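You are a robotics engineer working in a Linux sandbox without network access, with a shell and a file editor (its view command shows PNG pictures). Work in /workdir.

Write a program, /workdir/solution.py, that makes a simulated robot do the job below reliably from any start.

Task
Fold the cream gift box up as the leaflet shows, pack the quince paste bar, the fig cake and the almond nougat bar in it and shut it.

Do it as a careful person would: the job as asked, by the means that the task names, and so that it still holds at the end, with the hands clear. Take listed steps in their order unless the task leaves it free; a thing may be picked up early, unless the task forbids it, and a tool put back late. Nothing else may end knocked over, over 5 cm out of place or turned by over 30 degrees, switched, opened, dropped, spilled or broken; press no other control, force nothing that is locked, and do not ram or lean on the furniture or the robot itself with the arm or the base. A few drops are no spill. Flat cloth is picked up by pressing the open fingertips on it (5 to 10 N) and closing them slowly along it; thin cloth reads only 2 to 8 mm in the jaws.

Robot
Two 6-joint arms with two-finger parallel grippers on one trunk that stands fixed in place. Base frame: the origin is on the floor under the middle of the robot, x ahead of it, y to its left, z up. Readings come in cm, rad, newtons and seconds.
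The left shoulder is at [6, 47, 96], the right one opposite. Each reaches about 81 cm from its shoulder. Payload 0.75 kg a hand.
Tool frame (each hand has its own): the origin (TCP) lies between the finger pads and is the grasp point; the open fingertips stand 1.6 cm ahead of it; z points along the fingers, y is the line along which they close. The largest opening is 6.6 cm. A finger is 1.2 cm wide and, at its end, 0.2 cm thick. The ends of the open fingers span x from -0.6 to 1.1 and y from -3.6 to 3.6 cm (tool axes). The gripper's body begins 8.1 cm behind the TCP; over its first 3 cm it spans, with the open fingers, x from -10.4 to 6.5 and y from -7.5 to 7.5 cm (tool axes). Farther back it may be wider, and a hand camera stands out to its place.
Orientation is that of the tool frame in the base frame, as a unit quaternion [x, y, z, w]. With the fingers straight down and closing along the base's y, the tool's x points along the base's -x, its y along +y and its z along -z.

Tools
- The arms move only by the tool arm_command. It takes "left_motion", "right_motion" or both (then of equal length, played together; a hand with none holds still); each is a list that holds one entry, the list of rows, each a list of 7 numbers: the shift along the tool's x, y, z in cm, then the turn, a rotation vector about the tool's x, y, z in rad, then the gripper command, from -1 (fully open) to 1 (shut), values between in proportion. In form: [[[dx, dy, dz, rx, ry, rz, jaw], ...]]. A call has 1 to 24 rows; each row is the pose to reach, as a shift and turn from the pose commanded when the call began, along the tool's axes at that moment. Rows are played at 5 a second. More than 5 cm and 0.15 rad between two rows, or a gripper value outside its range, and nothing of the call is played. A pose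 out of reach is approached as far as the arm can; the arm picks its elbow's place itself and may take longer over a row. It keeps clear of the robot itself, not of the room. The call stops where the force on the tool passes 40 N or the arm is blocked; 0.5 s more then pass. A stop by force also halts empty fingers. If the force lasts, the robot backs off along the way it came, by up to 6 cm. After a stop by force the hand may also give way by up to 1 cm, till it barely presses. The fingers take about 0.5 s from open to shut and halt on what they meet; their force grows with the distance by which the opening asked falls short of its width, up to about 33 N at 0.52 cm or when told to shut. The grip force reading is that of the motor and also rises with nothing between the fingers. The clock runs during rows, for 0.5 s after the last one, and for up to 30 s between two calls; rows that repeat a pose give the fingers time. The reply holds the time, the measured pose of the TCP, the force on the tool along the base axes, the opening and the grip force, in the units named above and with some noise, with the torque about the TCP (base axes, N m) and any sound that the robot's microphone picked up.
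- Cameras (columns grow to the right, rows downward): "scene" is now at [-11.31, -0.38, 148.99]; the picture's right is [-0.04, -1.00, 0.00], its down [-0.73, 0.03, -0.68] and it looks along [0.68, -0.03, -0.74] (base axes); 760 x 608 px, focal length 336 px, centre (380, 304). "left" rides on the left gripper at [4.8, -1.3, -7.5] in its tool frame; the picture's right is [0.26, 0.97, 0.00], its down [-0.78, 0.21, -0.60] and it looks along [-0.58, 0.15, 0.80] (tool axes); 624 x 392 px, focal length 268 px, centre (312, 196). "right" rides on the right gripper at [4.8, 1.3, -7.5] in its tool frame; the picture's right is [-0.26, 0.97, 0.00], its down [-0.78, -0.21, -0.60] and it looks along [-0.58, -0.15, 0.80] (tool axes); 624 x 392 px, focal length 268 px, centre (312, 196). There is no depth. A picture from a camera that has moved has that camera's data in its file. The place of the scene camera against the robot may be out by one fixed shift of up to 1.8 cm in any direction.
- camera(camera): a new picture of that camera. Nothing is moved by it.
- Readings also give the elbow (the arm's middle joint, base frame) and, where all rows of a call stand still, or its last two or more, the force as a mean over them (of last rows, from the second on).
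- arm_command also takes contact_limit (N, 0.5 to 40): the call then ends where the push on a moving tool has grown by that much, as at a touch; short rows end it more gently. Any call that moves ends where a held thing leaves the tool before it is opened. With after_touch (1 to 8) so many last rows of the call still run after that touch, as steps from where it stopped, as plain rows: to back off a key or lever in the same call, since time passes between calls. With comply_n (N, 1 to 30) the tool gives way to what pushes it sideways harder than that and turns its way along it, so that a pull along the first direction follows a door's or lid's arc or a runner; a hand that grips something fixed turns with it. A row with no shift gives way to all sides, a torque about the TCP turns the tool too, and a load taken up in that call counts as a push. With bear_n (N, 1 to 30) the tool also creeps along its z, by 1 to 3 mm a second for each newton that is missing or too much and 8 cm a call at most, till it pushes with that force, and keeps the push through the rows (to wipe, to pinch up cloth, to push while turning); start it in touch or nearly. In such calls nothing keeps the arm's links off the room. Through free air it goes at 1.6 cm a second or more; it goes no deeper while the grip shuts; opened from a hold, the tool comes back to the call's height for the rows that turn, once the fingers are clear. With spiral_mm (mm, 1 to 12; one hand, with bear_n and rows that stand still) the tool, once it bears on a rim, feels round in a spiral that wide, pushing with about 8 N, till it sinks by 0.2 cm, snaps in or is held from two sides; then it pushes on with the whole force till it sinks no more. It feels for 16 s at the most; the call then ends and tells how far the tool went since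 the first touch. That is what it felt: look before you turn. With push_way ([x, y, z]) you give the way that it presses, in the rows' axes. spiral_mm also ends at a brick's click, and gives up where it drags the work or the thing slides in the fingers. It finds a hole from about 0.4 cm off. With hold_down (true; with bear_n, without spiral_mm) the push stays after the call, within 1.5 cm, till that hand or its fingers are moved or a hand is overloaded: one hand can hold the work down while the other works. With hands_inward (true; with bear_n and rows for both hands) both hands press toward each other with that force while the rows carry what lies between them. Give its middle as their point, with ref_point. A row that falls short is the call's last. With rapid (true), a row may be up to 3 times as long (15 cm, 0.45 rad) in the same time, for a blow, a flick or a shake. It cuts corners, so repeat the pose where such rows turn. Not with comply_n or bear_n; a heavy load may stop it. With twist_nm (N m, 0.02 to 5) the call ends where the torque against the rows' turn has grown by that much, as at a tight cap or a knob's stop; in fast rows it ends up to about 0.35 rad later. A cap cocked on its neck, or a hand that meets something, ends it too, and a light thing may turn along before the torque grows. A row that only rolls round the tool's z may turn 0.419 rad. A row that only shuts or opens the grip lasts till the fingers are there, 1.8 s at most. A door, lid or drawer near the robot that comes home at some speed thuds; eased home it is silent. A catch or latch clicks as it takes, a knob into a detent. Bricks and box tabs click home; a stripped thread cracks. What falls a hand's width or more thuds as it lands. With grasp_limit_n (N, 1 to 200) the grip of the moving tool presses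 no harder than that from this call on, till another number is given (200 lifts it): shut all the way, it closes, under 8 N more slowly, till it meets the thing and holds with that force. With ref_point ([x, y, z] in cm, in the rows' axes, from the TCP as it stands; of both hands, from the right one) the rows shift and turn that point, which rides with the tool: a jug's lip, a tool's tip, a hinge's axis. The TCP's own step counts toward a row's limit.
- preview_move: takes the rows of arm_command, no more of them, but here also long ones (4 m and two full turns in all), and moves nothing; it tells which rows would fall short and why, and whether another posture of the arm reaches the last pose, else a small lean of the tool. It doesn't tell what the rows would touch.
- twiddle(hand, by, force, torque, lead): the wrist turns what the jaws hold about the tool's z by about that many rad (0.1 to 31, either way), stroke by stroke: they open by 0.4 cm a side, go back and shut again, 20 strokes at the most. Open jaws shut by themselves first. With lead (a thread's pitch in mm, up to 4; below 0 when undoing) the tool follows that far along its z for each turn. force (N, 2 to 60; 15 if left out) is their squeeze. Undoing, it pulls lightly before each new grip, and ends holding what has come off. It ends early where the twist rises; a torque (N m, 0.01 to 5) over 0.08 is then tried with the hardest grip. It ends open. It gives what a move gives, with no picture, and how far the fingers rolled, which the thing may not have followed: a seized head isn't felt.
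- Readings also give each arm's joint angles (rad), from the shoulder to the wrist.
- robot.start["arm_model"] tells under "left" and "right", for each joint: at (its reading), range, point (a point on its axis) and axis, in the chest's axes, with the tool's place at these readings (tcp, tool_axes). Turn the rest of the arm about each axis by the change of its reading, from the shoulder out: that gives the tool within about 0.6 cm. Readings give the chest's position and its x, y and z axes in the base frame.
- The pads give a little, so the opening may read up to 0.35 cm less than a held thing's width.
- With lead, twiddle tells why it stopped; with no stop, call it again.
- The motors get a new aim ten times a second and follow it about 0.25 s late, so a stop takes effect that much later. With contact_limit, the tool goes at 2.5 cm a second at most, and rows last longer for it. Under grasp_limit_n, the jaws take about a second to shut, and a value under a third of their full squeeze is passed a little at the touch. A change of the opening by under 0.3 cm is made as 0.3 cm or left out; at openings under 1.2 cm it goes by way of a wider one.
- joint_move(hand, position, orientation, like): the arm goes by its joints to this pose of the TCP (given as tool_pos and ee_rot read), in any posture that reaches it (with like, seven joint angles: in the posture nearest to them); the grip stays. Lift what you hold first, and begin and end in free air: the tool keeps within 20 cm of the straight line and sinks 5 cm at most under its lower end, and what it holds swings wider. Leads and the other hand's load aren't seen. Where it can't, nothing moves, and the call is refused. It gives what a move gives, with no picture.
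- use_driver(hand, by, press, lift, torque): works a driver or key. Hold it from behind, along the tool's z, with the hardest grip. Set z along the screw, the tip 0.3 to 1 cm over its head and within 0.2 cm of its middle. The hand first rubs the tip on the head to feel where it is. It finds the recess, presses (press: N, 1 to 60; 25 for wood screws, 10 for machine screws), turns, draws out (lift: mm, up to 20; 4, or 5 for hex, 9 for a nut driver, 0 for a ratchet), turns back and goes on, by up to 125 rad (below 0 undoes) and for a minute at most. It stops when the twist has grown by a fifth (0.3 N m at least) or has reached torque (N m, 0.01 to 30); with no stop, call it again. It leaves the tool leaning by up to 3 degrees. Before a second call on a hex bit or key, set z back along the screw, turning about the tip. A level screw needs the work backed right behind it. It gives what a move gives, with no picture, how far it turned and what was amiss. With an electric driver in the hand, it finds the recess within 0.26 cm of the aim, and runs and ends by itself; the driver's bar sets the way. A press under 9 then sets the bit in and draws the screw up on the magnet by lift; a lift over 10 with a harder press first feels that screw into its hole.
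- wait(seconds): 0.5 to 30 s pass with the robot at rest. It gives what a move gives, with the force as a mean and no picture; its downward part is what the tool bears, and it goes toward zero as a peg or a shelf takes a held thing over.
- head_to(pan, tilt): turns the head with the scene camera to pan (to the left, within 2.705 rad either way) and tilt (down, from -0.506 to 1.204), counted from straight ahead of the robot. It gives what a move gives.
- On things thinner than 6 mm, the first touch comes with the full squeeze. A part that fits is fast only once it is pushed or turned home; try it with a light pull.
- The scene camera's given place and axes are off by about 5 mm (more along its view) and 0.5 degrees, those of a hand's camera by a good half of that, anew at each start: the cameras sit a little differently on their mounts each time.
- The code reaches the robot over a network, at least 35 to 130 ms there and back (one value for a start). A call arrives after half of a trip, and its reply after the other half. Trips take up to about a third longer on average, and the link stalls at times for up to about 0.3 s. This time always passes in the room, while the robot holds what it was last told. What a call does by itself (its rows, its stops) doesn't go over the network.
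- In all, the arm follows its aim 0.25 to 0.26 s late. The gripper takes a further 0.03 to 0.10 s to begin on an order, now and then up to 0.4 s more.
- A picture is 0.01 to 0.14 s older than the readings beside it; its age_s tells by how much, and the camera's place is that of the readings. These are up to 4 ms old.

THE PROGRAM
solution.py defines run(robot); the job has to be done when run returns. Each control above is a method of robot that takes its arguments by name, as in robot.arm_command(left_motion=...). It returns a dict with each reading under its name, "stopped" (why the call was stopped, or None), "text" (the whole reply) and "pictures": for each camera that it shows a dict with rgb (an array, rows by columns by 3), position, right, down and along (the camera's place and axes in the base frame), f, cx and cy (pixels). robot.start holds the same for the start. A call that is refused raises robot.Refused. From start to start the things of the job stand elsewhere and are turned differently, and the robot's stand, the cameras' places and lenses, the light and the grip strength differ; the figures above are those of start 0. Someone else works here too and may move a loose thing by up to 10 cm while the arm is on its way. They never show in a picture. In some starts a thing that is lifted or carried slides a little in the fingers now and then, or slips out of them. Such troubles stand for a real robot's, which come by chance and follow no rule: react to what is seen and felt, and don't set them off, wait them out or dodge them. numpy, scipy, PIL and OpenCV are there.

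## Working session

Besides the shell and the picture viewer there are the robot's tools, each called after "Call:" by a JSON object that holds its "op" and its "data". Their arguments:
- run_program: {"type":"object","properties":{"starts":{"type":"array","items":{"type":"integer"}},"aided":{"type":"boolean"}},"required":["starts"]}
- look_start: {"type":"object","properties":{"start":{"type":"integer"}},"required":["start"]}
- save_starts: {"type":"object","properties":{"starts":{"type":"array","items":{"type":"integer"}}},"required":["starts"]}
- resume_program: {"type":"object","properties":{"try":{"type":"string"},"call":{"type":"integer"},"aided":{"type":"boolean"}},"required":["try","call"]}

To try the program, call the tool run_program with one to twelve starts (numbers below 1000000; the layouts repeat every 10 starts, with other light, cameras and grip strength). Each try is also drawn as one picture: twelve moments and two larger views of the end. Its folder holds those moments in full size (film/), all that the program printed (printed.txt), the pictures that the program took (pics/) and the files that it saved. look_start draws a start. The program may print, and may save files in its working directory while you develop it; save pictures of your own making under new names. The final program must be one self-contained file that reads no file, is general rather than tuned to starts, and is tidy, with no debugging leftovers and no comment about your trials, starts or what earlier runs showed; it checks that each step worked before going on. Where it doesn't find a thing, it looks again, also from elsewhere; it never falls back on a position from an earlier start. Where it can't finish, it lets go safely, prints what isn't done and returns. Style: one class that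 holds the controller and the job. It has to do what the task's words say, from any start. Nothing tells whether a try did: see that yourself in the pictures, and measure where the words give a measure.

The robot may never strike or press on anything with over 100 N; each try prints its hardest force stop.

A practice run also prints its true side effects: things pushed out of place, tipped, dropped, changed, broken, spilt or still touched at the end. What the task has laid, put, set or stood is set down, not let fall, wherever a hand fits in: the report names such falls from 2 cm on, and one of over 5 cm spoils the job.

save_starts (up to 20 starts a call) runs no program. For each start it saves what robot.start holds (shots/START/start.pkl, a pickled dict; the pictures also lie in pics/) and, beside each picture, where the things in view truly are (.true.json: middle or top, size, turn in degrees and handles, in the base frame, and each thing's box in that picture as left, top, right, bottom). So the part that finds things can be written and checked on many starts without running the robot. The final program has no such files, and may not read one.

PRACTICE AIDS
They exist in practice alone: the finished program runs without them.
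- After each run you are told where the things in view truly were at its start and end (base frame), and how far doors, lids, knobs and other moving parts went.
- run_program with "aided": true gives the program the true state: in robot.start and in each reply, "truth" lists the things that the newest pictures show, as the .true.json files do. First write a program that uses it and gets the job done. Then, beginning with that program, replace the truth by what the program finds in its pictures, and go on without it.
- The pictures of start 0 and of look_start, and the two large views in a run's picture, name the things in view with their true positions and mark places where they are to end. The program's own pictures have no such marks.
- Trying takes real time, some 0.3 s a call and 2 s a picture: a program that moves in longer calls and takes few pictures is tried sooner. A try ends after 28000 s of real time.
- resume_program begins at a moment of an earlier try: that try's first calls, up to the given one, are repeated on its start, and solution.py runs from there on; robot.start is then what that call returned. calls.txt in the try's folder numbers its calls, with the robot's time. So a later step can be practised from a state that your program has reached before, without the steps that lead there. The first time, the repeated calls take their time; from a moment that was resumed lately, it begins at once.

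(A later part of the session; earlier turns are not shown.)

```bash
cd /workdir && cat src/e_shut.py src/f_job.py; ls runs | tail -20; ls runs/113_start70; tail -60 runs/113_start70/printed.txt
```

```text
    # ---------------------------------------------------------------------------------- shutting

    def on_lid(self, hand, fold, point, axes, jaw=0.0, finger=(0, 0, 0), push=(0, 0, 0)):
        """A waypoint that rides on the lid: point and axes are counted from its hinge, with the lid upright."""
        return self.pose(hand, LID_HINGE + rx(fold) @ point, rx(fold) @ axes, jaw, rx(fold) @ finger, push)

    def on_tuck(self, hand, lid, fold, jaw=0.0, back=0.0, force=0.0):
        """The waypoint with the jaws astride the tuck flap, or that far back from there."""
        axes = rx(fold) @ lean(0, 18, 180)
        point = [4.8, -0.15, 11.17 - 0.03 * force] + rx(fold) @ [0, 0, 2.2] - back * axes[:, 2]
        return self.on_lid(hand, lid, point, axes, jaw, push=-force * UP)

    def on_wing(self, hand, lid, jaw, push=(0, 0, 0)):
        """The waypoint with the lid and a wing that is folded against it between the jaws."""
        return self.on_lid(hand, lid, [6.5, -0.15 - 0.3 * jaw, 7.9], lean(5, 20, 180), jaw, push=push)

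    def hold_tuck(self, hand):
        """Pinches the tuck flap, sets the lid upright and the box in its place by it, and holds the box down."""
        lid, fold = max(self.folds["lid"] - 2, 2), self.tuck_rest
        self.arrive({hand: self.on_tuck(hand, lid, fold, 4.0, 8.0)})
        self.confirm()
        self.touch(hand, self.on_tuck(hand, lid, fold, 4.0), step=1.5, settle=True)
        self.move(hand, self.on_tuck(hand, lid, fold), hold=3)
        self.note("pinched %.2f" % self.width(hand), "lid", "tuck")
        self.check_pinch(hand)
        self.move(hand, *[self.on_tuck(hand, part * lid, fold, force=lid / 5) for part in np.linspace(1, 0, 7)], step=1.0)
        origin, yaw = self.work_place()
        self.origin, self.yaw = np.clip(self.origin, origin - 1.2, origin + 1.2), np.clip(self.yaw, yaw - 3, yaw + 3)
        self.move(hand, self.on_tuck(hand, 0, fold), self.on_tuck(hand, 0, fold, force=12), step=0.7)
        self.folds.update(lid=0.0, tuck=fold)
        self.note("held", "lid", "tuck")

    def let_go_lid(self, hand):
        """Opens the jaws that hold the lid a little and draws them out to the side."""
        tip, outward = self.sent(hand), rz(self.yaw) @ [HANDS[hand], 0, 0]
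        self.move(hand, *[(tip + way * outward, None, jaw, np.zeros(3))
                          for way, jaw in ((0, 2.0), (0, 2.0), (3, 2.4), (6, 3.0), (10, 3.0))], step=1.0)

    def crease_tuck(self, hand):
        """Bends the pinched tuck flap far forward and back to where it will rest."""
        self.move(hand, *[self.on_tuck(hand, 0, fold, force=12) for fold in range(0, 127, 9)],
                  *[self.on_tuck(hand, 0, fold, force=(fold - 50) / 7) for fold in range(120, 49, -10)], step=1.0)
        self.folds["tuck"] = self.tuck_rest = 48.0
        self.note("creased", "lid", "tuck", "right wing")

    def fold_wing(self, hand, hold=0):
        """Pushes a wing forward from behind and pinches it to the lid, while the other hand holds the tuck flap."""
        def at(fold, radius=3.0, force=0.0):
            along, normal = rz(-fold) @ [1, 0, 0], rz(-fold) @ FRONT
            point = [9.2, 0, 7.9] + radius * along - 0.3 * normal
            return self.on_lid(hand, 0, point, lean(0, 20, 180), np.clip(1.2 - point[1], 0, OPEN), FRONT, force * normal)

        self.hold_tuck(OTHER[hand])
        self.arrive({hand: at(-18, 8.0)})
        self.work(hand, [at(-30), at(-5)], 0.7)
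        self.follow(hand, [at(fold, force=min(2 + fold / 20, 4.5)) for fold in range(10, 137, 14)])
        self.note("136", "lid", f"{hand} wing")
        self.work(hand, [at(155, 2.8, 4.5)] + [self.on_wing(hand, 0, 0.0)] * (3 + hold), 0.6)
        self.check_pinch(hand, 2)
        self.folds[f"{hand} wing"] = 94.0

    def crease_lid(self):
        """Folds the right wing, for just so long that it springs back to a right angle, and the tuck flap."""
        if self.wing_set:
            self.hold_tuck("left")
        else:
            self.fold_wing("right", hold=0 if "right wing" in self.folds else 7)
            self.let_go_lid("right")
            self.wing_set = True
        self.note("out", "lid", "right wing", "tuck")
        if self.tuck_rest < 25:
            self.crease_tuck("left")
        self.let_go_lid("left")

    def lid_creased(self):
        """Whether both flaps stay folded. The tuck flap is seen nearly edge on, so its angle is only told roughly."""
        self.inspect("lid", "tuck")
        if self.folds["tuck"] < 25:
            self.tuck_rest = max(self.folds["tuck"], 0.0)
        self.folds["tuck"] = self.tuck_rest
        return self.wing_set and self.tuck_rest >= 25

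    def lower_lid(self):
        """Folds the left wing and swings the lid half shut, where the left hand is left holding it loosely."""
        self.fold_wing("left")
        lids = range(0, 46, 3)
        self.move_both({"left": [self.on_wing("left", lid, AJAR) for lid in lids],
                        "right": [self.on_tuck("right", lid, self.tuck_rest, force=12 - lid / 4) for lid in lids]})
        self.note("half %.2f lag %.2f %.2f" % (self.width("left"), self.lag("left"), self.lag("right")), "lid", "tuck", "left wing", "right wing")
        blocked = self.lag("right") > 1.6
        self.let_go_lid("right")
        self.note("right out", "lid", "left wing", "right wing", "tuck")
        if blocked:
            self.let_go_lid("left")
            raise RuntimeError("the lid is caught on the box")
        self.folds["lid"] = 45.0

    def on_top(self, lid, above=0.0, force=0.0):
        """The right hand's waypoint with its fingertips on the outside of the lid."""
        return self.pose("right", LID_HINGE + rx(lid) @ [-1.0, 0.5 + above, 8.6], lean(-85, 47), push=-force * UP)

    def tuck_in(self):
        """The left hand lowers the lid while the right one holds the tuck flap in, so that it passes behind the front wall.

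        This goes in one quick stroke, since the left hand has to press its wing flat for as long as it lasts.
        """
        def behind(lid, fold, radius, force=0.0):
            point = LID_HINGE + rx(lid) @ [-6.3, 0, 11.17] + rx(lid + fold) @ [0, 0.45, radius]
            return self.pose("right", point, lean(-85, 47), push=force * rx(lid + fold) @ FRONT)

        self.arrive({"right": behind(45, 15, 5.5)})
        self.touch("right", behind(45, 30, 3.6), behind(45, 55, 3.2), step=0.8)
        self.note("touch", "lid", "tuck")
        stroke = {"left": [], "right": []}
        for lid, fold in [(45, fold) for fold in range(65, 116, 10)] + [(lid, 122) for lid in range(47, 72, 3)]:
            force = min(fold / 12 - 3, 7)
            stroke["right"].append(behind(lid, fold, np.interp(lid, (60, 71), (3.2, 2.6)), force))
            stroke["left"].append(self.on_wing("left", lid, AJAR * (fold < 70), -0.7 * force * (UP + rx(lid + fold) @ FRONT)))
        stroke["left"].append(self.on_wing("left", 71, AJAR, -2 * UP - 3 * rx(193) @ FRONT))
        self.move_both(stroke, step=9.0)
        self.tuck_rest = 66.0
        self.note("71 lag %.2f" % self.lag("left"), "lid", "tuck", "left wing")
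        self.move_both({"right": [behind(70, 100, 2.4), behind(70, 65, 2.2), behind(70, 10, 2.0), self.on_top(70, 1.8), self.on_top(71)],
                        "left": [self.on_wing("left", 71, AJAR, -2 * UP)]}, step=0.8)
        self.note("on top", "lid", "tuck")
        self.let_go_lid("left")
        self.note("left out", "lid", "tuck", "left wing")
        self.move("right", self.on_top(80, force=4), self.on_top(90, force=5), step=0.4)
        self.note("90", "lid", "tuck")
        self.withdraw("right", (0, 0, 3), (0, 0, 6))
        self.withdraw("left", (4, 0, 8))
        self.folds.update(lid=90.0, tuck=90.0)
        self.note("free", "lid", "tuck", "left wing", "right wing")

    def shut(self):
        """Shuts the lid. A try that fails may bend the right wing out again, so the next one folds it anew."""
        if not self.wing_set:
            self.crease_lid()
            self.lid_creased()
        self.wing_set = False
        self.lower_lid()
        self.mark("half")
        self.tuck_in()

    def press_lid(self):
        self.arrive({"right": self.on_top(90, 6.0)})
        self.confirm()
        self.touch("right", self.on_top(90, 2.0), step=1.5, settle=True)
        self.touch("right", self.on_top(90, force=4), self.on_top(90, force=18), step=0.5, hold=2)
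        self.note(f"home {self.tipbox('right')}", "lid", "tuck")
        self.withdraw("right", (0, 0, 3), (0, 0, 6))

    def is_shut(self):
        self.inspect("lid", "tuck")
        return self.folds["lid"] > 78 and self.folds["tuck"] > 72

    # --------------------------------------------------------------------------------------- job

    def back_off(self):
        """Lets go and draws the hands back along their fingers, then upward; one that holds the box down goes last."""
        for hand in sorted(HANDS, key=lambda hand: -self.push[hand][2]):
            self.resync(hand)
            tip, axes = self.where(hand)
            jaw = min(self.width(hand) + 2.5, OPEN)
            for back in (8, 5, 2, 0):
                try:
                    self.move(hand, (tip, axes, jaw), (tip,), (tip - back * axes[:, 2],), (tip - back * axes[:, 2] + back * UP,),
                              step=1.5, grasp_limit_n=200)
                    break
                except RuntimeError:
                    continue

    def recentre(self, slack):
        """Brings the box back to its place if it has been pushed more than this far from there."""
        origin, yaw = self.work_place()
        if np.linalg.norm(self.origin - origin) > slack or abs(wrap(self.yaw - yaw)) > 3 * slack:
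            if self.folds.get("front", 0) > 22:
                self.slide_box("right")
            else:
                self.park()
                self.place_blank()

    def achieve(self, goal, step, check, slack=2.2):
        """Does a step, with the box within slack of its place, and repeats it until the check finds that it has worked."""
        for _ in range(4):
            try:
                if self.ready:
                    self.recentre(slack)
                step()
            except RuntimeError as trouble:
                print(f"{goal}: {trouble}")
                self.back_off()
            if check():
                return
        raise RuntimeError(f"{goal} did not work")

    def stands(self, least, *names):
        """A check that these creases stay folded at least so far."""
        return lambda: self.inspect(*names) > least

    def steps(self):
        """The job in the leaflet's order: each goal, the step that reaches it and its check."""
        return [
            ("laying out the work", self.prepare, lambda: self.ready),
            ("raising the front wall", self.raise_front, self.stands(22, "front")),
            ("folding the front wall", self.fold_front, self.stands(54, "front"), 7.0),
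            ("raising the back wall", self.raise_back, self.stands(32, "back")),
            ("folding the back wall", self.fold_back, self.stands(62, "back")),
            *[(f"folding the {hand} ears", partial(self.fold_ears, hand),
               self.stands(64, f"{hand} front ear", f"{hand} back ear"), 1.5) for hand in HANDS],
            *[(f"raising the {hand} side", partial(self.raise_side, hand), self.stands(28, f"{hand} outer")) for hand in HANDS],
            *[(f"latching the {hand} side", partial(self.close_side, hand), partial(self.side_latched, hand)) for hand in HANDS],
            ("packing", self.pack, lambda: len(self.look_into_box()) == len(WRAPPERS)),
            ("creasing the lid's flaps", self.crease_lid, self.lid_creased, 4.0),
            ("shutting the lid", self.shut, self.is_shut, 9.0),
            ("pressing the lid home", self.press_lid, self.is_shut, np.inf),
        ]

    def do_job(self):
        left = self.steps()
        try:
            while left:
                self.achieve(*left[0])
                del left[0]
            print("The box is folded, packed and shut.")
        except (RuntimeError, ValueError, cv2.error, self.robot.Refused) as trouble:
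            print(f"Giving up, since {trouble}. Not done: {', '.join(goal for goal, *_ in left)}.")
            self.back_off()
        with suppress(RuntimeError):
            self.park()
105_start68
106_start68
107_start68
108_start23
109_start25
110_start70
110_start71
110_start72
110_start73
110_start74
110_start75
110_start76
110_start77
110_start78
110_start79
111_start70
111_start72
111_start79
112_start70
113_start70
calls.txt
film
film.png
insp_609.pkl
insp_616.pkl
insp_624.pkl
insp_630.pkl
insp_639.pkl
insp_645.pkl
insp_654.pkl
log.txt
pics
printed.txt
solution.py
state_shutting_lid_failed+++.pkl
state_shutting_lid_failed++.pkl
state_shutting_lid_failed+.pkl
state_shutting_lid_failed.pkl
```

```bash
cd /workdir && cat src/a_head.py
```

```text
"""Folds a roll-end gift box from its flat blank, packs three sweets in it and shuts it.

Lengths are in cm, angles in degrees (joint angles in rad), forces in N. The box frame has its
origin on the table under the middle of the box's floor, u to the right, v to the lid, z up.
"""
import itertools
from contextlib import suppress
from functools import partial

import cv2
import numpy as np
from scipy.ndimage import gaussian_filter, map_coordinates
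from scipy.optimize import least_squares
from scipy.spatial.transform import Rotation

HANDS = {"left": -1, "right": 1}
OTHER = {"left": "right", "right": "left"}
UP = np.array([0.0, 0.0, 1.0])


def unit(v):
    return np.asarray(v, float) / np.linalg.norm(v)


def wrap(angle, period=360.0):
    return (angle + period / 2) % period - period / 2


def cosd(angle):
    return np.cos(np.radians(angle))


def sind(angle):
    return np.sin(np.radians(angle))


def rx(angle):
    c, s = cosd(angle), sind(angle)
    return np.array([[1, 0, 0], [0, c, -s], [0, s, c]])


def ry(angle):
    c, s = cosd(angle), sind(angle)
    return np.array([[c, 0, s], [0, 1, 0], [-s, 0, c]])


def rz(angle):
    c, s = cosd(angle), sind(angle)
    return np.array([[c, -s, 0], [s, c, 0], [0, 0, 1]])


def from_rotvec(v):
    return cv2.Rodrigues(np.array(v, float))[0]


def to_rotvec(matrix):
    return Rotation.from_matrix(matrix).as_rotvec()


# ---------------------------------------------------------------------------------------- arms

SHOULDER = np.array([6.0, -47.0, 96.0])
MIRROR = np.diag([1.0, -1.0, 1.0])
FINGERS_DOWN = np.diag([-1.0, 1.0, -1.0])
FLANGE = np.array([[0.0, 0, 1], [0, 1, 0], [-1, 0, 0]])
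TIP = np.array([0.36, 0.0, 1.6])  # midway between the fingertips, in the tool frame
OPEN = 6.6
HAND_CORNERS = np.array([(x, y, z) for x, reach, z in ((-10.4, 2.3, -9.5), (-2.8, 7.5, -8.1), (2.5, 7.5, -8.1), (6.5, 2.4, -7.2))
                         for y in (-reach, reach)])
JOINT_LAG = np.array([0.002, 0.0135, 0.007, 0.003, 0.003, 0.003])  # friction over stiffness
JOINT_SAG = np.array([0.0, 0.013, -0.006, 0.0, 0.005, 0.0])
JOINT_STIFFNESS = np.array([85.0, 280.0, 270.0, 45.0, 100.0, 15.0])  # N m / rad


def lean(azimuth, elevation, roll=0.0):
    """Tool axes with the wrist in this direction from the fingertips; at roll 0 the jaws are level."""
    return rz(azimuth + 180) @ ry(elevation - 90) @ FINGERS_DOWN @ rz(roll)


def forward(hand, q):
    """Fingertip point and tool axes at these joint angles."""
    a = np.degrees(q)
    upper = rz(a[0]) @ ry(a[1])
    fore = upper @ ry(a[2] - 90)
    axes = fore @ rx(a[3]) @ ry(a[4]) @ rx(a[5]) @ FLANGE
    tip = SHOULDER + upper @ [6, 0, 30] + fore @ [30, 0, 0] + axes @ (TIP + [0, 0, 20])
    return (MIRROR @ tip, MIRROR @ axes @ MIRROR) if hand == "left" else (tip, axes)


def inverse(hand, tip, axes):
    """Joint angles for this fingertip point and these tool axes; a RuntimeError if the arm cannot take them."""
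    if hand == "left":
        tip, axes = MIRROR @ tip, MIRROR @ axes @ MIRROR
    wrist = tip - axes @ (TIP + [0, 0, 20]) - SHOULDER
    upper, fore, crook = np.hypot(6, 30), 30.0, np.arctan2(6, 30)
    if np.linalg.norm(wrist) > 59.9:
        raise RuntimeError(f"the {hand} arm is too short")
    bend = np.arccos((wrist @ wrist - upper ** 2 - fore ** 2) / (2 * upper * fore))
    waist = np.arctan2(wrist[1], wrist[0])
    shoulder = (np.arctan2(np.hypot(*wrist[:2]), wrist[2]) - crook
                - np.arctan2(fore * np.sin(bend), upper + fore * np.cos(bend)))
    local = (rz(np.degrees(waist)) @ ry(np.degrees(shoulder + bend + crook) - 90)).T @ axes
    pitch = np.arccos(np.clip(local[0, 2], -1, 1))
    twist = np.arctan2(local[1, 2], -local[2, 2])
    jaws = (rx(np.degrees(twist)) @ ry(np.degrees(pitch))).T @ local[:, 1]
    roll = np.arctan2(jaws[2], jaws[1])
    if shoulder > 1.17 or not 0.1 < pitch < 2.12 or max(abs(twist), abs(roll)) > 2.95:
        raise RuntimeError(f"a joint of the {hand} arm is at its limit")
    return np.array([waist, shoulder, bend + crook, twist, pitch, roll])


def easy_postures(hand, way, rise):
    """Joint angles for coming down by rise, passing through these (tip, axes) and rising again.

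    None where that takes the arm near a limit or makes its wrist flip.
    """
    way = [(way[0][0] + rise * UP, way[0][1]), *way, (way[-1][0] + rise * UP, way[-1][1])]
    try:
        q = np.array([[inverse(hand, tip + [dx, 0, 0], axes) for tip, axes in way] for dx in (-0.4, 0.6)])
    except RuntimeError:
        return None
    easy = abs(np.diff(q[..., 3:], axis=1)).max() < 1.0 and abs(q[..., 5]).max() < 2.8
    return q[0] if easy and q[..., 1].max() < 1.12 and q[..., 4].min() > 0.25 else None


def command_row(start, end, jaw):
    """The row of an arm command that leads from one (tip, axes) to another."""
    shift = start[1].T @ (end[0] - end[1] @ TIP - start[0]) + TIP
    return np.r_[shift, to_rotvec(start[1].T @ end[1]), np.clip(1 - 2 * jaw / OPEN, -1, 1)].tolist()


def within_row(hand, start, end):
    """The joint angles as far from start toward end as one row may go."""
    row = command_row(forward(hand, start), forward(hand, end), 0.0)
    return start + (end - start) / max(1.0, np.linalg.norm(row[:3]) / 4.8, np.linalg.norm(row[3:6]) / 0.143)


def levers(hand, q):
    """For each joint, how the fingertip point moves per radian."""
    tip = forward(hand, q)[0]
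    return np.array([forward(hand, q + 1e-5 * e)[0] - tip for e in np.eye(6)]) / 1e-5


# ----------------------------------------------------------------------------------------- box

CARD = 0.3
HALF_DEPTH = 5.75
LID_HINGE = np.array([0.0, 5.8, 5.43])
FRONT = np.array([0.0, -1.0, 0.0])


def both_halves(points):
    return points + [(-u, v) for u, v in points[::-1]]


def make_panels():
    """Each panel's parent, a point on its crease, the way outward from it, and its flat outline."""
    panels = {
        "floor": (None, (0, 0), (1, 0), both_halves([(10.33, -5.75), (10.33, 5.75)])),
        "front": ("floor", (0, -5.75), (0, -1), both_halves([(9.98, -11.05), (9.98, -5.75)])),
        "back": ("floor", (0, 5.75), (0, 1), both_halves([(9.98, 5.75), (9.98, 11.03)])),
        "lid": ("back", (0, 11.03), (0, 1), both_halves([(9.2, 11.03), (9.2, 22.2)])),
        "tuck": ("lid", (0, 22.2), (0, 1), both_halves([(8.85, 22.2), (8.85, 25.2), (8.3, 26.4), (7.0, 26.95)])),
    }
    ear = [(9.98, 5.95), (15.0, 5.95), (15.5, 6.2), (15.5, 9.3), (12.8, 10.7), (9.98, 10.95)]
    for hand, side in HANDS.items():
        for name, parent, outline in (
                ("front ear", "front", [(u, -v) for u, v in ear]),
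                ("back ear", "back", ear),
                ("outer", "floor", [(10.33, -5.75), (15.64, -5.75), (15.64, 5.75), (10.33, 5.75)]),
                ("top", f"{hand} outer", [(15.64, -5.6), (16.3, -5.6), (16.3, 5.6), (15.64, 5.6)]),
                ("inner", f"{hand} top", [(16.3, -5.45), (21.6, -5.3), (21.6, 5.3), (16.3, 5.45)]),
                ("wing", "lid", [(9.2, 11.1), (11.2, 12.2), (13.0, 14.6), (13.8, 17.2), (13.8, 20.3), (9.2, 21.6)])):
            panels[f"{hand} {name}"] = (parent, (side * outline[0][0], 0), (side, 0),
                                        [(side * u, v) for u, v in outline])
    return {name: (parent, np.array([*point, CARD / 2]), np.array([*way, 0.0]),
                   np.array([(u, v, CARD / 2) for u, v in outline]))
            for name, (parent, point, way, outline) in panels.items()}


PANELS = make_panels()


def panel_frames(folds):
    """For each panel, the turn and shift that take its flat points to where these folds put them."""
    frames = {None: (np.eye(3), np.zeros(3))}
    for name, (parent, point, way, _) in PANELS.items():
        turn, shift = frames[parent]
        fold = from_rotvec(np.array([way[1], -way[0], 0]) * np.radians(folds.get(name, 0.0)))
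        frames[name] = (turn @ fold, shift + turn @ (point - fold @ point))
    return frames


def rim_samples(outline, spacing=0.4):
    """Points along a convex outline, with the edge's direction and its outward normal at each."""
    rows = []
    for a, b in zip(outline, np.roll(outline, -1, 0)):
        count = int(np.linalg.norm(b - a) / spacing)
        normal = np.cross(unit(b - a), UP)
        normal *= np.sign(normal @ (a - outline.mean(0)))
        rows += [(a + (b - a) * (k + 0.5) / count, unit(b - a), normal) for k in range(count)]
    return np.array(rows)


RIMS = {name: rim_samples(panel[3]) for name, panel in PANELS.items()}
RIM_OWNER = np.concatenate([np.full(len(rim), k) for k, rim in enumerate(RIMS.values())])
RIM = np.concatenate(list(RIMS.values()))


def folded(folds, points, owners):
    """Flat points of the blank, each on the panel with that number, after folding."""
    frames = panel_frames(folds)
    turns = np.array([frames[name][0] for name in PANELS])
    shifts = np.array([frames[name][1] for name in PANELS])
    return np.einsum("nij,nj->ni", turns[owners], points) + shifts[owners]


# ------------------------------------------------------------------------------------ pictures

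# outlines of the two fingertips as the right hand's camera sees them, in the tool frame
FINGER_OUTLINES = np.array([[(0.6, 4.15, 1.62), (0.88, 3.3, 1.62), (-0.16, 3.3, 1.62), (-1.21, 3.68, 1.62)],
                            [(0.6, -4.37, 1.62), (0.88, -3.3, 1.62), (-0.16, -3.3, 1.62), (-1.3, -4.04, 1.62)]])


def project(view, pose, points):
    """Pixels of these points for a camera at this pose (position, axes); nan behind the camera."""
    d = (points - pose[0]) @ pose[1]
    depth = np.where(d[..., 2:] > 1.0, d[..., 2:], np.nan)
    return view["centre"] + view["f"] * d[..., :2] / depth


def on_plane(view, pose, pixels, height):
    """The points at this height that these pixels show; far away for pixels above the horizon."""
    rays = (pixels - view["centre"]) / view["f"] @ pose[1][:, :2].T + pose[1][:, 2]
    return pose[0] + rays * (height - pose[0][2]) / np.minimum(rays[..., 2:], -1e-3)


def sample(image, pixels):
    pixels = np.nan_to_num(pixels, nan=-9.0)
    return map_coordinates(image, [pixels[..., 1], pixels[..., 0]], order=1, cval=0.0)


def silhouette(view, pose, folds):
    """Mask of the pixels that the card covers."""
    mask = np.zeros(view["blue"].shape, np.uint8)
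    frames = panel_frames(folds)
    for name, panel in PANELS.items():
        turn, shift = frames[name]
        corners = np.concatenate([panel[3] + CARD / 2 * UP, panel[3] - CARD / 2 * UP]) @ turn.T + shift
        pixels = project(view, pose, corners)
        if np.isfinite(pixels).all():
            cv2.fillConvexPoly(mask, cv2.convexHull(np.int32(pixels * 16)), 1, shift=4)
    return mask


def match_rim(view, pose, folds, reach):
    """Finds the card's edge against the table within reach pixels of where it is expected.

    Returns the flat points that were found, their panels, their pixels and the edge's normals.
    """
    def seen(points):
        return project(view, pose, folded(folds, points, RIM_OWNER))

    middle = seen(RIM[:, 0])
    normal = (seen(RIM[:, 0] + 0.05 * RIM[:, 1]) - middle)[:, ::-1] * [1, -1]
    normal /= np.linalg.norm(normal, axis=1, keepdims=True) + 1e-9
    normal *= np.sign(((seen(RIM[:, 0] + 0.05 * RIM[:, 2]) - middle) * normal).sum(1))[:, None]
    face = np.sign(((seen(RIM[:, 0] + 0.05 * UP) - middle) * normal).sum(1))
    points = RIM[:, 0] + np.nan_to_num(face)[:, None] * CARD / 2 * UP
    pixels = seen(points)
    covered = silhouette(view, pose, folds).astype(np.float32)
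    keep = np.isfinite(pixels + normal).all(1)
    keep &= (sample(covered, pixels + 2 * normal) < 0.3) & (sample(covered, pixels + 4 * normal) < 0.3)
    points, owners, pixels, normal = points[keep], RIM_OWNER[keep], pixels[keep], normal[keep]

    steps = np.arange(-reach - 3, reach + 3.1, 0.5)
    line = pixels[:, None] + normal[:, None] * steps[:, None]
    blue, card, wood = (sample(view[key], line) for key in ("blue", "card", "wood"))
    drop = (blue[:, 4:-8] - blue[:, 8:-4]) * (card[:, :-12] > 0.5) * (wood[:, 12:] > 0.5)
    best = np.argmax(drop * np.exp(-0.5 * (steps[6:-6] / reach) ** 2), 1).clip(1, drop.shape[1] - 2)
    before, peak, after = (drop[np.arange(len(best)), best + k] for k in (-1, 0, 1))
    offset = steps[6:-6][best] + 0.5 * np.clip(0.5 * (before - after) / np.minimum(before - 2 * peak + after, -1e-3), -1, 1)
    good = peak > 14
    return points[good], owners[good], (pixels + normal * offset[:, None])[good], normal[good]


def edge_support(view, slopes, pose, folds, names):
    """How much of the rim of these panels, and of those that hang on them, lies on edges in the picture."""
    family = set(names)
    for child, panel in PANELS.items():
        family |= {child} if panel[0] in family else set()
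    own = np.isin(RIM_OWNER, [k for k, panel in enumerate(PANELS) if panel in family])
    first, second = (project(view, pose, folded(folds, RIM[own, 0] + k * RIM[own, 1], RIM_OWNER[own])) for k in (0, 0.4))
    along = np.nan_to_num(second - first)
    length = np.linalg.norm(along, axis=1)
    normal = along[:, ::-1] * [1, -1] / (length[:, None] + 1e-9)
    reach = 2 if view["camera"] in HANDS else 1
    right, down = (sample(slope, first[:, None] + normal[:, None] * np.arange(-reach, reach + 1)[:, None])
                   for slope in slopes)
    across = abs(right * normal[:, :1] + down * normal[:, 1:]) - 0.5 * abs(right * normal[:, 1:] - down * normal[:, :1])
    return (across.max(1) / 0.04).clip(0, 1) @ np.minimum(length, 1)


def align(views, state, spread, reaches):
    """Fits the parameters x so that the card's outline lies on its edges in all the views.

    state(x) gives the cameras' poses in the box frame and the folds; spread is how far each
    parameter may well be from zero. Returns x, its covariance and the number of edge points that fit.
    """
    x = np.zeros(len(spread))
    prior = np.diag(1 / np.square(spread))
    information, fitting = prior, 0
    for reach in reaches:
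        poses, folds = state(x)
        matches = [match_rim(view, pose, folds, reach) for view, pose in zip(views, poses)]

        def errors(y):
            poses, folds = state(y)
            return np.nan_to_num(np.concatenate([
                ((project(view, pose, folded(folds, points, owners)) - pixels) * normal).sum(1)
                for view, pose, (points, owners, pixels, normal) in zip(views, poses, matches)]))

        error = errors(x)
        slopes = np.column_stack([(errors(x + 1e-3 * s * e) - error) / (1e-3 * s)
                                  for s, e in zip(spread, np.eye(len(x)))])
        for _ in range(5):
            weight = 0.2 / ((0.2 * reach) ** 2 + error ** 2)
            information = slopes.T @ (slopes * weight[:, None]) + prior
            step = -np.linalg.solve(information, slopes.T @ (weight * error) + prior @ x)
            x, error = x + step, error + slopes @ step
        fitting = int((abs(error) < 1.0).sum())
    return x, np.linalg.inv(information), fitting


def find_finger(view, pixels):
    """How far a fingertip's outline lies in the picture from these pixels."""
    points, normals = [], []
    for a, b in zip(pixels, pixels[1:]):
        normal = unit((b - a)[::-1] * [1, -1])
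        normals += [normal * np.sign(normal @ (a - pixels.mean(0)))] * 12
        points += list(a + (b - a) * np.linspace(0.1, 0.9, 12)[:, None])
    points, normals = np.array(points), np.array(normals)
    shift = np.zeros(2)
    for span, step in ((24, 1.0), (1.2, 0.15)):
        grid = shift + np.array(list(itertools.product(np.arange(-span, span + 0.01, step), repeat=2)))
        inside, outside = (sample(view["red"], grid[:, None] + points + k * normals) for k in (-1, 1))
        dark = sample(view["red"], grid[:, None] + points - 4 * normals) < 70
        shift = grid[np.argmax((np.sqrt((outside - inside).clip(0)) * dark).sum(1))]
    return shift


# ------------------------------------------------------------------------------------- packets

WRAPPERS = {"quince paste bar": (0.585, 0.304, 0.111), "fig cake": (0.385, 0.23, 0.385),
            "almond nougat bar": (0.308, 0.452, 0.24)}  # shares of red, green and blue
PACKET = np.array([7.8, 4.2, 2.1])


def grasp_height(axes):
    """How far over the table the fingertips' middle has to be, so that the lower one keeps off it."""
    return 0.8 + 0.6 * abs(axes[2, 1])


def colours(view, pose, points):
    """The shares of red, green and blue that the view shows at these points, and their brightness."""
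    pixels = project(view, pose, points)
    rgb = np.stack([sample(view[key], pixels) for key in ("red", "green", "blue")], -1)
    light = rgb.sum(-1)
    return rgb / (light[..., None] + 1), light


def has_hue(name, shares, light):
    """Which of these colours may be the packet's wrapper, in glare or in shade."""
    tint, wanted = shares - 1 / 3, np.array(WRAPPERS[name]) - 1 / 3
    along = tint @ unit(wanted)
    return (light > 60) & (along > 0.3 * np.linalg.norm(wanted)) & (along > 0.78 * np.linalg.norm(tint, axis=-1))


def match_packet(view, pose, name, middle, span, cell, yaws, near, far):
    """Looks for a packet's top, a white label in a frame of its wrapper's colour, within span of this point.

    What lies before x = near is left out, and so is the leaflet, which begins at x = far.
    Returns how well it fits, and its x, y and yaw.
    """
    half, reach = int(6 / cell), int((span + 6) / cell)
    x, y = np.mgrid[-reach:reach + 1, -reach:reach + 1] * cell
    shares, light = colours(view, pose, middle + np.dstack([x, y, 0 * x]))
    wrapper, white = (np.clip(1.6 - np.linalg.norm(shares - colour, axis=2) / 0.06, 0, 1) for colour in (WRAPPERS[name], 1 / 3))
    layers = np.float32(np.dstack([wrapper, white * np.clip(light / 200 - 0.7, 0, 1), has_hue(name, shares, light)]))
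    layers[(middle[0] + x < near) | (middle[0] + x > np.where(abs(middle[1] + y) < 32, far, 72))] = 0
    x, y = np.mgrid[-half:half + 1, -half:half + 1] * cell
    best = (0.0, None)
    for yaw in yaws:
        along, across = abs(x * cosd(yaw) + y * sind(yaw)), abs(y * cosd(yaw) - x * sind(yaw))
        top, label = (np.clip(np.minimum(part * PACKET[0] - along, part * PACKET[1] - across) / cell + 0.5, 0, 1)
                      for part in (0.5, 0.35))
        round_it = np.maximum(along - PACKET[0] / 2, across - PACKET[1] / 2) > 1.4
        frame, label, round_it = (mask / mask.sum() for mask in (top - label, label, round_it))
        shape = np.float32(np.dstack([frame + 0.2 * label - round_it, 0.8 * label - 0.6 * frame - 0.2 * round_it,
                                      0.5 * frame - 0.2 * round_it]))
        _, score, _, (column, row) = cv2.minMaxLoc(cv2.matchTemplate(layers, shape, cv2.TM_CCORR))
        if score > best[0]:
            best = (score, np.array([*(middle[:2] + (np.array([row, column]) + half - reach) * cell), yaw]))
    return best
```

```bash
cd /workdir && cat src/b_core.py
```

```text
def to_table(view, pose, height, key, cell=0.5):
    """A layer of the view as a map of the plane at this height: rows along x, columns along y."""
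    x, y = np.meshgrid(np.arange(*MAP_X, cell), np.arange(*MAP_Y, cell), indexing="ij")
    return sample(view[key], project(view, pose, np.stack([x, y, np.full_like(x, height)], -1)))


MAP_X, MAP_Y = (-10.0, 95.0), (-70.0, 70.0)
PRESS_POINTS = [np.array([side * u, v, CARD]) for side in (-1, 1) for u, v in (
    (19, 0), (13, 0), (12.7, -8.3), (12.7, 8.3), (11.3, 18), (6, 24.5), (7, -8.4), (7, 13), (7, 0))]
BLANK_MIDDLE = np.array([0.0, 6.0, 0.0])
HOLD_FORCE = 17.0
AJAR = 1.5  # jaws that hold a wing to the lid without pressing it flat, which would set it too far in
FOLD_RANGES = {"front": (0.0, 79), "back": (0.0, 91), "ear": (-36.0, 91)}  # where a crease may rest with the sides open
SLOTS = (-5.4, 0.0, 5.4)  # u of the packets in the box
ASIDE = np.array([22.0, -3.0, 15.0])  # where a hand is clear of the box, in the box frame


class BoxPacker:
    """Drives both arms and does the job. A step that goes wrong raises a RuntimeError and is tried again."""

    def __init__(self, robot):
        self.robot = robot
        self.reading = robot.start
        self.offset = {hand: np.zeros(6) for hand in HANDS}  # true joint angles less the readings
        self.mount_error = {camera: np.zeros(6) for camera in (*HANDS, "scene")}
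        self.white = {}
        self.goal, self.aim, self.way, self.push, self.jaw = {}, {}, {}, {}, {}
        for hand in HANDS:
            self.resync(hand)
            self.jaw[hand] = self.width(hand)
        self.sightings, self.fingertips, self.stations = [], [], []
        self.origin, self.yaw, self.folds = np.zeros(3), 0.0, {}
        self.table = None  # its outline
        self.near, self.far = None, None  # the x of the table's edge, and where the things at its back begin
        self.clicks, self.latched, self.ready = 0, set(), False
        self.tuck_rest, self.wing_set = 0.0, False  # where the tuck flap rests, and whether the right wing is square

    # ------------------------------------------------------------------------------------ motion

    def joints(self, hand):
        return np.array(self.reading[f"{hand}_joint angles"])[[0, 1, 3, 4, 5, 6]]

    def width(self, hand):
        return self.reading[f"{hand}_gripper_width"]

    def where(self, hand):
        return forward(hand, self.joints(hand) + self.offset[hand])

    def sent(self, hand):
        """The point that the fingertips were last sent to."""
        return forward(hand, self.goal[hand])[0]

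    def lag(self, hand):
        """How far the fingertips are from there."""
        return np.linalg.norm(self.where(hand)[0] - self.sent(hand))

    def resync(self, hand):
        """Takes the arm's measured posture as its commanded one, as the robot does after a stop."""
        self.goal[hand] = self.joints(hand) + self.offset[hand]
        self.aim[hand] = self.joints(hand) - JOINT_SAG
        self.way[hand], self.push[hand] = np.zeros(6), np.zeros(3)

    def rows(self, hand, waypoints, step):
        """Straight lines through the waypoints (tip, axes, jaw, push), cut into rows; None keeps a value."""
        last = [*forward(hand, self.goal[hand]), self.jaw[hand], self.push[hand]]
        rows = []
        for waypoint in waypoints:
            tip, axes, jaw, push = [old if new is None else np.asarray(new, float)
                                    for old, new in itertools.zip_longest(last, waypoint)]
            turn = to_rotvec(last[1].T @ axes)
            count = int(np.ceil(max(1, np.linalg.norm(tip - last[0]) / step - 1e-6, np.linalg.norm(turn) / 0.11,
                                    np.linalg.norm(push - last[3]) / 5)))
            for part in np.arange(1, count + 1) / count:
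                q = inverse(hand, last[0] + part * (tip - last[0]), last[1] @ from_rotvec(part * turn))
                rows.append((q, last[2] + part * (jaw - last[2]), last[3] + part * (push - last[3])))
            last = [tip, axes, jaw, push]
        return rows

    def joint_rows(self, hand, tip, axes, jaw):
        """Rows for a straight flight in which the wrist's joints turn evenly, so that it cannot flip."""
        start, end = self.goal[hand], inverse(hand, tip, axes)
        first = last = forward(hand, start)
        rows, q = [], start
        for part in np.linspace(0, 1, 300)[1:-1]:
            q = q + (end - start) / 299
            q[:3] += np.linalg.solve(levers(hand, q)[:3].T, first[0] + part * (tip - first[0]) - forward(hand, q)[0])
            pose = forward(hand, q)
            if np.linalg.norm(pose[0] - last[0]) > 3.0 or np.linalg.norm(to_rotvec(last[1].T @ pose[1])) > 0.1:
                rows.append((q, jaw, np.zeros(3)))
                last = pose
        return rows + [(end, jaw, np.zeros(3))]

    def play(self, paths, hold=0, settle=False, **options):
        """Plays rows on one arm or both, leading each joint by its friction; False after a stop."""
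        length = max(map(len, paths.values())) + hold
        for first in range(0, length, 24):
            motions = {}
            for hand, path in paths.items():
                start, motion = forward(hand, self.aim[hand]), []
                for k in range(first, min(first + 24, length)):
                    q, jaw, push = path[min(k, len(path) - 1)]
                    self.way[hand] = np.clip(self.way[hand] + (q - self.goal[hand]) / 0.002, -1, 1)
                    self.aim[hand] = within_row(hand, self.aim[hand], q - self.offset[hand] - JOINT_SAG + JOINT_LAG * self.way[hand]
                                                + levers(hand, q) @ push / 100 / JOINT_STIFFNESS)
                    self.goal[hand], self.jaw[hand], self.push[hand] = q, float(jaw), push
                    motion.append(command_row(start, forward(hand, self.aim[hand]), jaw))
                motions[f"{hand}_motion"] = [motion]
            try:
                self.reading = self.robot.arm_command(**motions, **options)
            except self.robot.Refused as refusal:
                raise RuntimeError(f"a move was refused: {refusal}") from refusal
            self.clicks += self.reading["text"].partition("heard:")[2].count("click")
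            if self.reading["stopped"] or "out of reach" in self.reading["text"]:
                holding = {hand: [(self.goal[hand], self.jaw[hand], self.push[hand])] * 2
                           for hand in HANDS if hand not in paths and self.push[hand].any() and self.reading["stopped"]}
                for hand in HANDS if self.reading["stopped"] else paths:
                    self.resync(hand)
                if holding:
                    self.play(holding)
                return False
        if settle:
            for hand in paths:
                error = self.joints(hand) + self.offset[hand] - self.goal[hand]
                self.aim[hand] = self.aim[hand] + 0.7 * error * (abs(self.way[hand]) > 0.99)
        return True

    def can_follow(self, hand, postures):
        """Asks the robot whether the arm can pass through these joint angles without meeting the robot itself."""
        postures = [*np.linspace(self.goal[hand], postures[0], 7)[1:-1], *postures]
        motion = [command_row(forward(hand, self.aim[hand]), forward(hand, q - self.offset[hand] - JOINT_SAG), OPEN)
                  for q in postures]
        try:
            return "fall short" not in self.robot.preview_move(**{f"{hand}_motion": [motion]})["text"]
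        except self.robot.Refused:
            return False

    def move(self, hand, *waypoints, step=3.0, **options):
        return self.play({hand: self.rows(hand, waypoints, step)}, **options)

    def touch(self, hand, *waypoints, **options):
        """A move that has to reach its end."""
        if not self.move(hand, *waypoints, **options):
            raise RuntimeError(f"the {hand} hand was stopped")

    def move_both(self, waypoints, step=3.0, **options):
        """Moves the hands together, so that they pass each of their waypoints at the same time."""
        return self.play({hand: self.rows(hand, points, step) for hand, points in waypoints.items()}, **options)

    def fly(self, targets):
        """Takes hands through free air to (tip, axes, jaw)."""
        paths = {}
        for hand, target in targets.items():
            try:
                paths[hand] = self.rows(hand, [target], 3.5)
                if abs(np.diff([self.goal[hand]] + [row[0] for row in paths[hand]], axis=0)).max() > 0.3:
                    raise RuntimeError("the wrist would flip")
            except RuntimeError:
                paths[hand] = self.joint_rows(hand, *target[:3])
        if not self.play(paths, hold=1, settle=True):
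            raise RuntimeError("an arm was stopped on its way")

    def at(self, point):
        return self.origin + rz(self.yaw) @ point

    def in_box(self, hand):
        """Where the hand's fingertips are, in the box frame."""
        return rz(-self.yaw) @ (self.where(hand)[0] - self.origin)

    def pose(self, hand, point, axes, jaw=0.0, finger=(0, 0, 0), push=(0, 0, 0)):
        """A waypoint from values in the box frame, given as for the right hand and mirrored for the left.

        The point is midway between the fingertips, or on the one that lies more in the direction finger.
        """
        flip = rz(self.yaw) @ np.diag([HANDS[hand], 1.0, 1.0])
        tip = point - axes[:, 1] * np.sign(axes[:, 1] @ finger) * jaw / 2
        return self.origin + flip @ tip, flip @ axes @ np.diag([1.0, HANDS[hand], 1.0]), jaw, flip @ push

    def room_pose(self, hand, point, azimuth, elevation, roll=0.0):
        """The same from values in the base frame, with the height counted from the table."""
        flip = MIRROR if hand == "left" else np.eye(3)
        return flip @ point + self.origin[2] * UP, flip @ lean(azimuth, elevation, roll) @ flip

    def park(self):
        self.fly({hand: (*self.room_pose(hand, (27, -41, 99 - self.origin[2]), -160, 85), OPEN) for hand in HANDS})

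    # ------------------------------------------------------------------------------------ seeing

    def take(self, camera):
        """A new picture, white-balanced and split into the layers that the searches use."""
        picture = self.robot.camera(camera=camera)["pictures"][camera]
        rgb = gaussian_filter(picture["rgb"].astype(np.float32), (0.7, 0.7, 0))
        bright = (rgb[..., 0] > 150) & (rgb[..., 2] > 0.64 * rgb[..., 0])
        if camera not in self.white and bright.sum() > 3000:
            self.white[camera] = np.median(rgb[bright], 0)
        red, green, blue = np.moveaxis(rgb * 205 / self.white.get(camera, np.array([210, 200, 180])), -1, 0)
        axes = Rotation.from_matrix(np.column_stack([picture[key] for key in ("right", "down", "along")])).as_matrix()
        view = {"camera": camera, "f": picture["f"], "centre": np.array([picture["cx"], picture["cy"]]) - 0.5,
                "mount": (np.array(picture["position"]), axes), "q": None,
                "red": red, "green": green, "blue": blue,
                "card": np.float32((blue > 0.66 * red) & (red > 78) & (green > 0.8 * red)),
                "wood": np.float32((blue < 0.6 * red) & (red > 40) & (green < 0.88 * red))}
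        if camera in HANDS:
            view["q"] = self.joints(camera)
            tip, tool = forward(camera, view["q"])
            view["mount"] = (tool.T @ (view["mount"][0] - tip) + TIP, tool.T @ axes)
        return view

    @staticmethod
    def mounted(view, error):
        return view["mount"][0] + error[:3], view["mount"][1] @ from_rotvec(error[3:])

    def camera_pose(self, view, offset=None, mount_error=None):
        """Where the camera truly was, in the base frame."""
        camera = view["camera"]
        position, axes = self.mounted(view, (mount_error or self.mount_error)[camera])
        if camera not in HANDS:
            return position, axes
        tip, tool = forward(camera, view["q"] + (offset or self.offset)[camera])
        return tip + tool @ (position - TIP), tool @ axes

    @staticmethod
    def in_box_frame(pose, origin, yaw):
        return rz(-yaw) @ (pose[0] - origin), rz(-yaw) @ pose[1]

    def search_blank(self, view):
        """Looks for the flat blank's shape all over the table, and for the table's height by its size."""
        pose, best = self.camera_pose(view), (0.0, None, None)
        heights = [self.origin[2]] if self.stations else np.arange(66.0, 84.0, 2.0)
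        shapes = {}
        for yaw in range(-180, 180, 4):
            shape = np.zeros((65, 65), np.uint8)
            for panel in PANELS.values():
                cv2.fillConvexPoly(shape, np.int32(((panel[3] @ rz(yaw).T)[:, 1::-1] + 32) * 16), 1, shift=4)
            ring = cv2.dilate(shape, np.ones((7, 7), np.uint8)) - shape
            shapes[yaw] = np.float32(shape / shape.sum() - ring / ring.sum())
        for height in heights:
            signs = np.float32(to_table(view, pose, height, "card", 1.0) - to_table(view, pose, height, "wood", 1.0))
            for yaw, shape in shapes.items():
                _, score, _, (column, row) = cv2.minMaxLoc(cv2.matchTemplate(signs, shape, cv2.TM_CCORR))
                if score > best[0]:
                    best = (score, np.array([MAP_X[0] + row + 32, MAP_Y[0] + column + 32, height]), yaw)
        if best[0] < 0.85:
            return False
        _, self.origin, self.yaw = best
        return self.track([view], reaches=(6, 4, 3, 2), slack=2.0) > 60

    def track(self, views, free=(), reaches=(12, 8, 5, 3, 2), slack=1.0):
        """Refines the box's place and the folds named in free; returns how many edge points agree."""
        cameras = [self.camera_pose(view) for view in views]

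        def unpack(x):
            return (self.origin + [x[0], x[1], 0], self.yaw + x[2],
                    {**self.folds, **{name: self.folds.get(name, 0.0) + d for name, d in zip(free, x[3:])}})

        def state(x):
            origin, yaw, folds = unpack(x)
            return [self.in_box_frame(camera, origin, yaw) for camera in cameras], folds

        x, _, fitting = align(views, state, np.r_[slack, slack, 3 * slack, [6.0] * len(free)], reaches)
        self.origin, self.yaw, self.folds = unpack(x)
        return fitting

    def sight(self, view):
        """Notes where the camera stood against the flat blank, and where it saw the fingertips."""
        position, axes = self.in_box_frame(self.camera_pose(view), self.origin, self.yaw)
        own = view["camera"] in HANDS

        def state(x):
            return [(position + x[:3], from_rotvec(x[3:]) @ axes)], {}

        spread = [1.0] * 3 + [0.06] * 3 if own else [3.0] * 3 + [0.04] * 3
        x, covariance, fitting = align([view], state, np.array(spread),
                                       (35, 25, 15, 8, 5, 3, 2) if own else (6, 4, 3, 2))
        note = {key: view[key] for key in ("camera", "q", "mount", "f", "centre")}
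        if fitting > 45:
            noise = np.diag(np.square([0.05] * 3 + [0.002] * 3)) if own else 0.0
            self.sightings.append({**note, "pose": state(x)[0][0], "station": len(self.stations) - 1,
                                   "weight": np.linalg.inv(np.linalg.cholesky(covariance + noise))})
        if own and self.width(view["camera"]) > OPEN - 0.1:
            for outline in FINGER_OUTLINES * [1, HANDS[view["camera"]], 1]:
                pixels = project(view, view["mount"], outline)
                self.fingertips.append({**note, "point": outline[1:3].mean(0), "pixel": find_finger(view, pixels)
                                        + project(view, view["mount"], outline[1:3].mean(0))})

    def calibrate(self):
        """Fits joint offsets, camera mounts, table height and the blank's places to all the sightings."""
        spread = np.r_[[0.04] * 12, ([0.25] * 3 + [0.005] * 3) * 2, [1.2] * 3 + [0.009] * 3]

        def unpack(x):
            return (dict(zip(HANDS, x[:12].reshape(2, 6))), dict(zip(self.mount_error, x[12:30].reshape(3, 6))),
                    x[30], x[31:].reshape(-1, 3))

        def errors(x):
            offset, mount_error, height, stations = unpack(x)
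            rows = [x[:30] / spread]
            for note in self.sightings:
                bx, by, yaw = stations[note["station"]]
                position, axes = self.in_box_frame(self.camera_pose(note, offset, mount_error), [bx, by, height], yaw)
                rows.append(note["weight"] @ np.r_[position - note["pose"][0], to_rotvec(axes @ note["pose"][1].T)])
            for note in self.fingertips:
                mount = self.mounted(note, mount_error[note["camera"]])
                rows.append((project(note, mount, note["point"]) - note["pixel"]) / 1.5)
            return np.concatenate(rows)

        start = np.r_[np.ravel(list(self.offset.values())), np.ravel(list(self.mount_error.values())),
                      self.origin[2], np.ravel(self.stations)]
        fit = least_squares(errors, start, loss="soft_l1", f_scale=2.0, x_scale="jac", max_nfev=30)
        offset, self.mount_error, height, stations = unpack(fit.x)
        for hand in HANDS:
            self.goal[hand] = self.goal[hand] + offset[hand] - self.offset[hand]
        self.offset, self.stations = offset, list(stations)
        self.origin, self.yaw = np.array([*stations[-1][:2], height]), stations[-1][2]
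        return fit

    def find_blank(self):
        """Finds the flat blank in the scene camera, moving the arms out of the way if need be."""
        for attempt in range(3):
            view = self.take("scene")
            if self.search_blank(view):
                return view
            self.fly({hand: (*self.room_pose(hand, (26, -44, 99 + 3 * attempt - self.origin[2]), -170, 85), OPEN) for hand in HANDS})
        raise RuntimeError("the flat box is not to be seen")

    def survey(self, poses):
        """Takes pictures of the blank from these poses of both hands and calibrates the robot with them."""
        for _ in range(3):
            view = self.find_blank()
            origin, yaw, count = self.origin, self.yaw, len(self.sightings)
            self.stations.append(np.array([*origin[:2], yaw]))
            self.sight(view)
            for pose in poses:
                self.fly({hand: (*self.room_pose(hand, *pose), OPEN) for hand in HANDS})
                for hand in HANDS:
                    self.sight(self.take(hand))
            self.park()
            self.find_blank()
            if np.linalg.norm(self.origin - origin) < 0.3 and abs(wrap(self.yaw - yaw)) < 1.0:
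                return self.calibrate()
            del self.sightings[count:], self.stations[-1]
        raise RuntimeError("the box does not lie still")

    def map_table(self, view):
        """Notes the part of the table that is seen to be there, and where the things at its back begin."""
        pose = self.camera_pose(view)
        wood = np.uint8((to_table(view, pose, self.origin[2], "wood", 1.0) > 0.5) & (abs(np.arange(*MAP_Y)) < 48))
        _, labels, stats, _ = cv2.connectedComponentsWithStats(cv2.morphologyEx(wood, cv2.MORPH_OPEN, np.ones((3, 3))))
        areas = stats[1:, cv2.CC_STAT_AREA]
        rows, columns = np.nonzero(np.isin(labels, 1 + np.flatnonzero(areas > 0.25 * areas.max())))
        self.table = cv2.convexHull(np.float32(np.c_[rows + MAP_X[0], columns + MAP_Y[0]]))
        self.near = self.table[..., 0].min()
        blank = silhouette(view, self.in_box_frame(pose, self.origin, self.yaw), self.folds)
        view["other"] = view["card"] * (1 - cv2.dilate(blank, np.ones((7, 7), np.uint8)))
        x = np.arange(*MAP_X, 0.5)
        middle = abs(np.arange(*MAP_Y, 0.5)) < 25
        blocked = (to_table(view, pose, self.origin[2], "other")[:, middle] > 0.5).sum(1) > 16
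        self.far = x[np.argmax((blocked & (x > 50)) | (x > 80))]

    # ------------------------------------------------------------------------- moving the blank

    def work_place(self):
        """Origin and yaw for the box, lid away from the robot; the flat blank lies a little askew, to leave room for the hand."""
        x = max(37.0, self.near + 8.5)
        if self.folds.get("back", 0) > 30:
            return np.array([x + 0.5, 0.0, self.origin[2]]), -90.0
        if self.folds.get("front", 0) > 22:
            return np.array([min(self.far - 28.0, x - 0.5), -1.0, self.origin[2]]), -90.0
        return np.array([min(self.far - 28.8, x - 0.5), 2.0, self.origin[2]]), -76.0

    def blank_path(self, middle, turn, count):
        """The blank's origin and yaw while its middle goes straight to this place and it turns so far."""
        start = self.at(BLANK_MIDDLE)
        return [(start + part * (middle - start) - rz(self.yaw + part * turn) @ BLANK_MIDDLE, self.yaw + part * turn)
                for part in np.linspace(0, 1, count)]

    def plan_drag(self, middle, turn):
        """The two points, as far apart as can be, by which the hands can take the blank along that path."""
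        path = self.blank_path(middle, turn, 5)
        farthest = [(origin + RIM[::4, 0] @ rz(yaw).T)[:, 0].max() for origin, yaw in path]
        if max(farthest) > max(self.far - 1.0, farthest[0] + 0.1):
            return None
        tracks = {hand: [] for hand in HANDS}
        for hand, point in itertools.product(HANDS, PRESS_POINTS):
            track = np.array([origin + rz(yaw) @ point for origin, yaw in path])
            if (all(tip[0] > 28 and cv2.pointPolygonTest(self.table, tuple(map(float, tip[:2])), True) > 1 for tip in track)
                    and easy_postures(hand, [(tip, self.drag_axes(hand)) for tip in track], 7.5) is not None):
                tracks[hand].append((point, track))
        pairs = [(np.linalg.norm(a - b), {"left": a, "right": b})
                 for (a, left), (b, right) in itertools.product(tracks["left"], tracks["right"])
                 if (left - right)[:, 1].min() > 9]
        apart, points = max(pairs, key=lambda pair: pair[0], default=(0, None))
        return points if apart > 22 or abs(turn) < 15 else None

    def drag_axes(self, hand):
        return self.room_pose(hand, (0, 0, 0), -112, 58)[1]

    def drag(self, points, middle, turn):
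        """Presses two fingertips on the blank and slides it over the table."""
        path = self.blank_path(middle, turn, 9)
        tracks = {hand: np.array([origin + rz(yaw) @ point for origin, yaw in path]) + 0.3 * UP
                  for hand, point in points.items()}
        self.fly({hand: (track[0] + 7 * UP, self.drag_axes(hand), 0.0) for hand, track in tracks.items()})
        self.move_both({hand: [(track[0] + 1.5 * UP,)] for hand, track in tracks.items()}, step=1.5, settle=True)
        self.move_both({hand: [(track[0],), (None, None, None, -10 * UP)] for hand, track in tracks.items()}, step=0.5)
        pace = max(np.linalg.norm(np.diff(track, axis=0), axis=1).max() for track in tracks.values())
        paths = {}
        for hand, track in tracks.items():
            fine = np.array([np.interp(np.linspace(0, 8, int(8 * pace) + 4), range(9), c) for c in track.T]).T
            paths[hand] = [(b, None, None, 5 * (b - a) / (np.linalg.norm(b - a) + 0.05) - 10 * UP)
                           for a, b in zip(fine, fine[1:])]
        self.play({hand: [(inverse(hand, tip, self.drag_axes(hand)), 0.0, push) for tip, _, _, push in path]
                   for hand, path in paths.items()}, hold=1)
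        self.move_both({hand: [(None, None, None, np.zeros(3)), (self.sent(hand) + 7 * UP,)] for hand in HANDS}, step=2.0)
        self.origin, self.yaw = path[-1]

    def place_blank(self):
        """Slides and turns the flat blank to where both arms can work on it, with its lid away from the robot."""
        for _ in range(12):
            self.map_table(self.find_blank())
            origin, yaw = self.work_place()
            goal, needed = origin + rz(yaw) @ BLANK_MIDDLE, wrap(yaw - self.yaw)
            pivot = np.array([min(self.far - 26.5, 43.0), 0.0, self.origin[2]])
            if abs(needed) < 4 and np.linalg.norm(self.origin - origin) < 1.5:
                return
            for limit in (60, 48, 36, 24, 12, 0):
                turn = np.clip(needed, -limit, limit)
                middle = goal if turn == needed else pivot
                points = self.plan_drag(middle, turn)
                if points:
                    self.drag(points, middle, turn)
                    self.park()
                    break
        raise RuntimeError("the flat box could not be brought into place")

    def prepare(self):
        self.robot.head_to(pan=0.0, tilt=0.95)
        self.park()
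        self.survey([((36, -14, 20), -130, 85, 0), ((42, -15, 16), -100, 62, 35), ((33, -13, 17), -130, 60, 80)])
        self.map_table(self.find_blank())
        self.mark("surveyed")
        self.clear_room(list(WRAPPERS))
        self.mark("cleared")
        self.place_blank()
        self.survey([((38, -17, 9), -90, 35, 90), ((48, -14, 11), -90, 45, 90), ((36, -11, 11), -110, 65, 0),
                     ((38, -12, 13), -150, 55, 60)])
        self.ready = True
```

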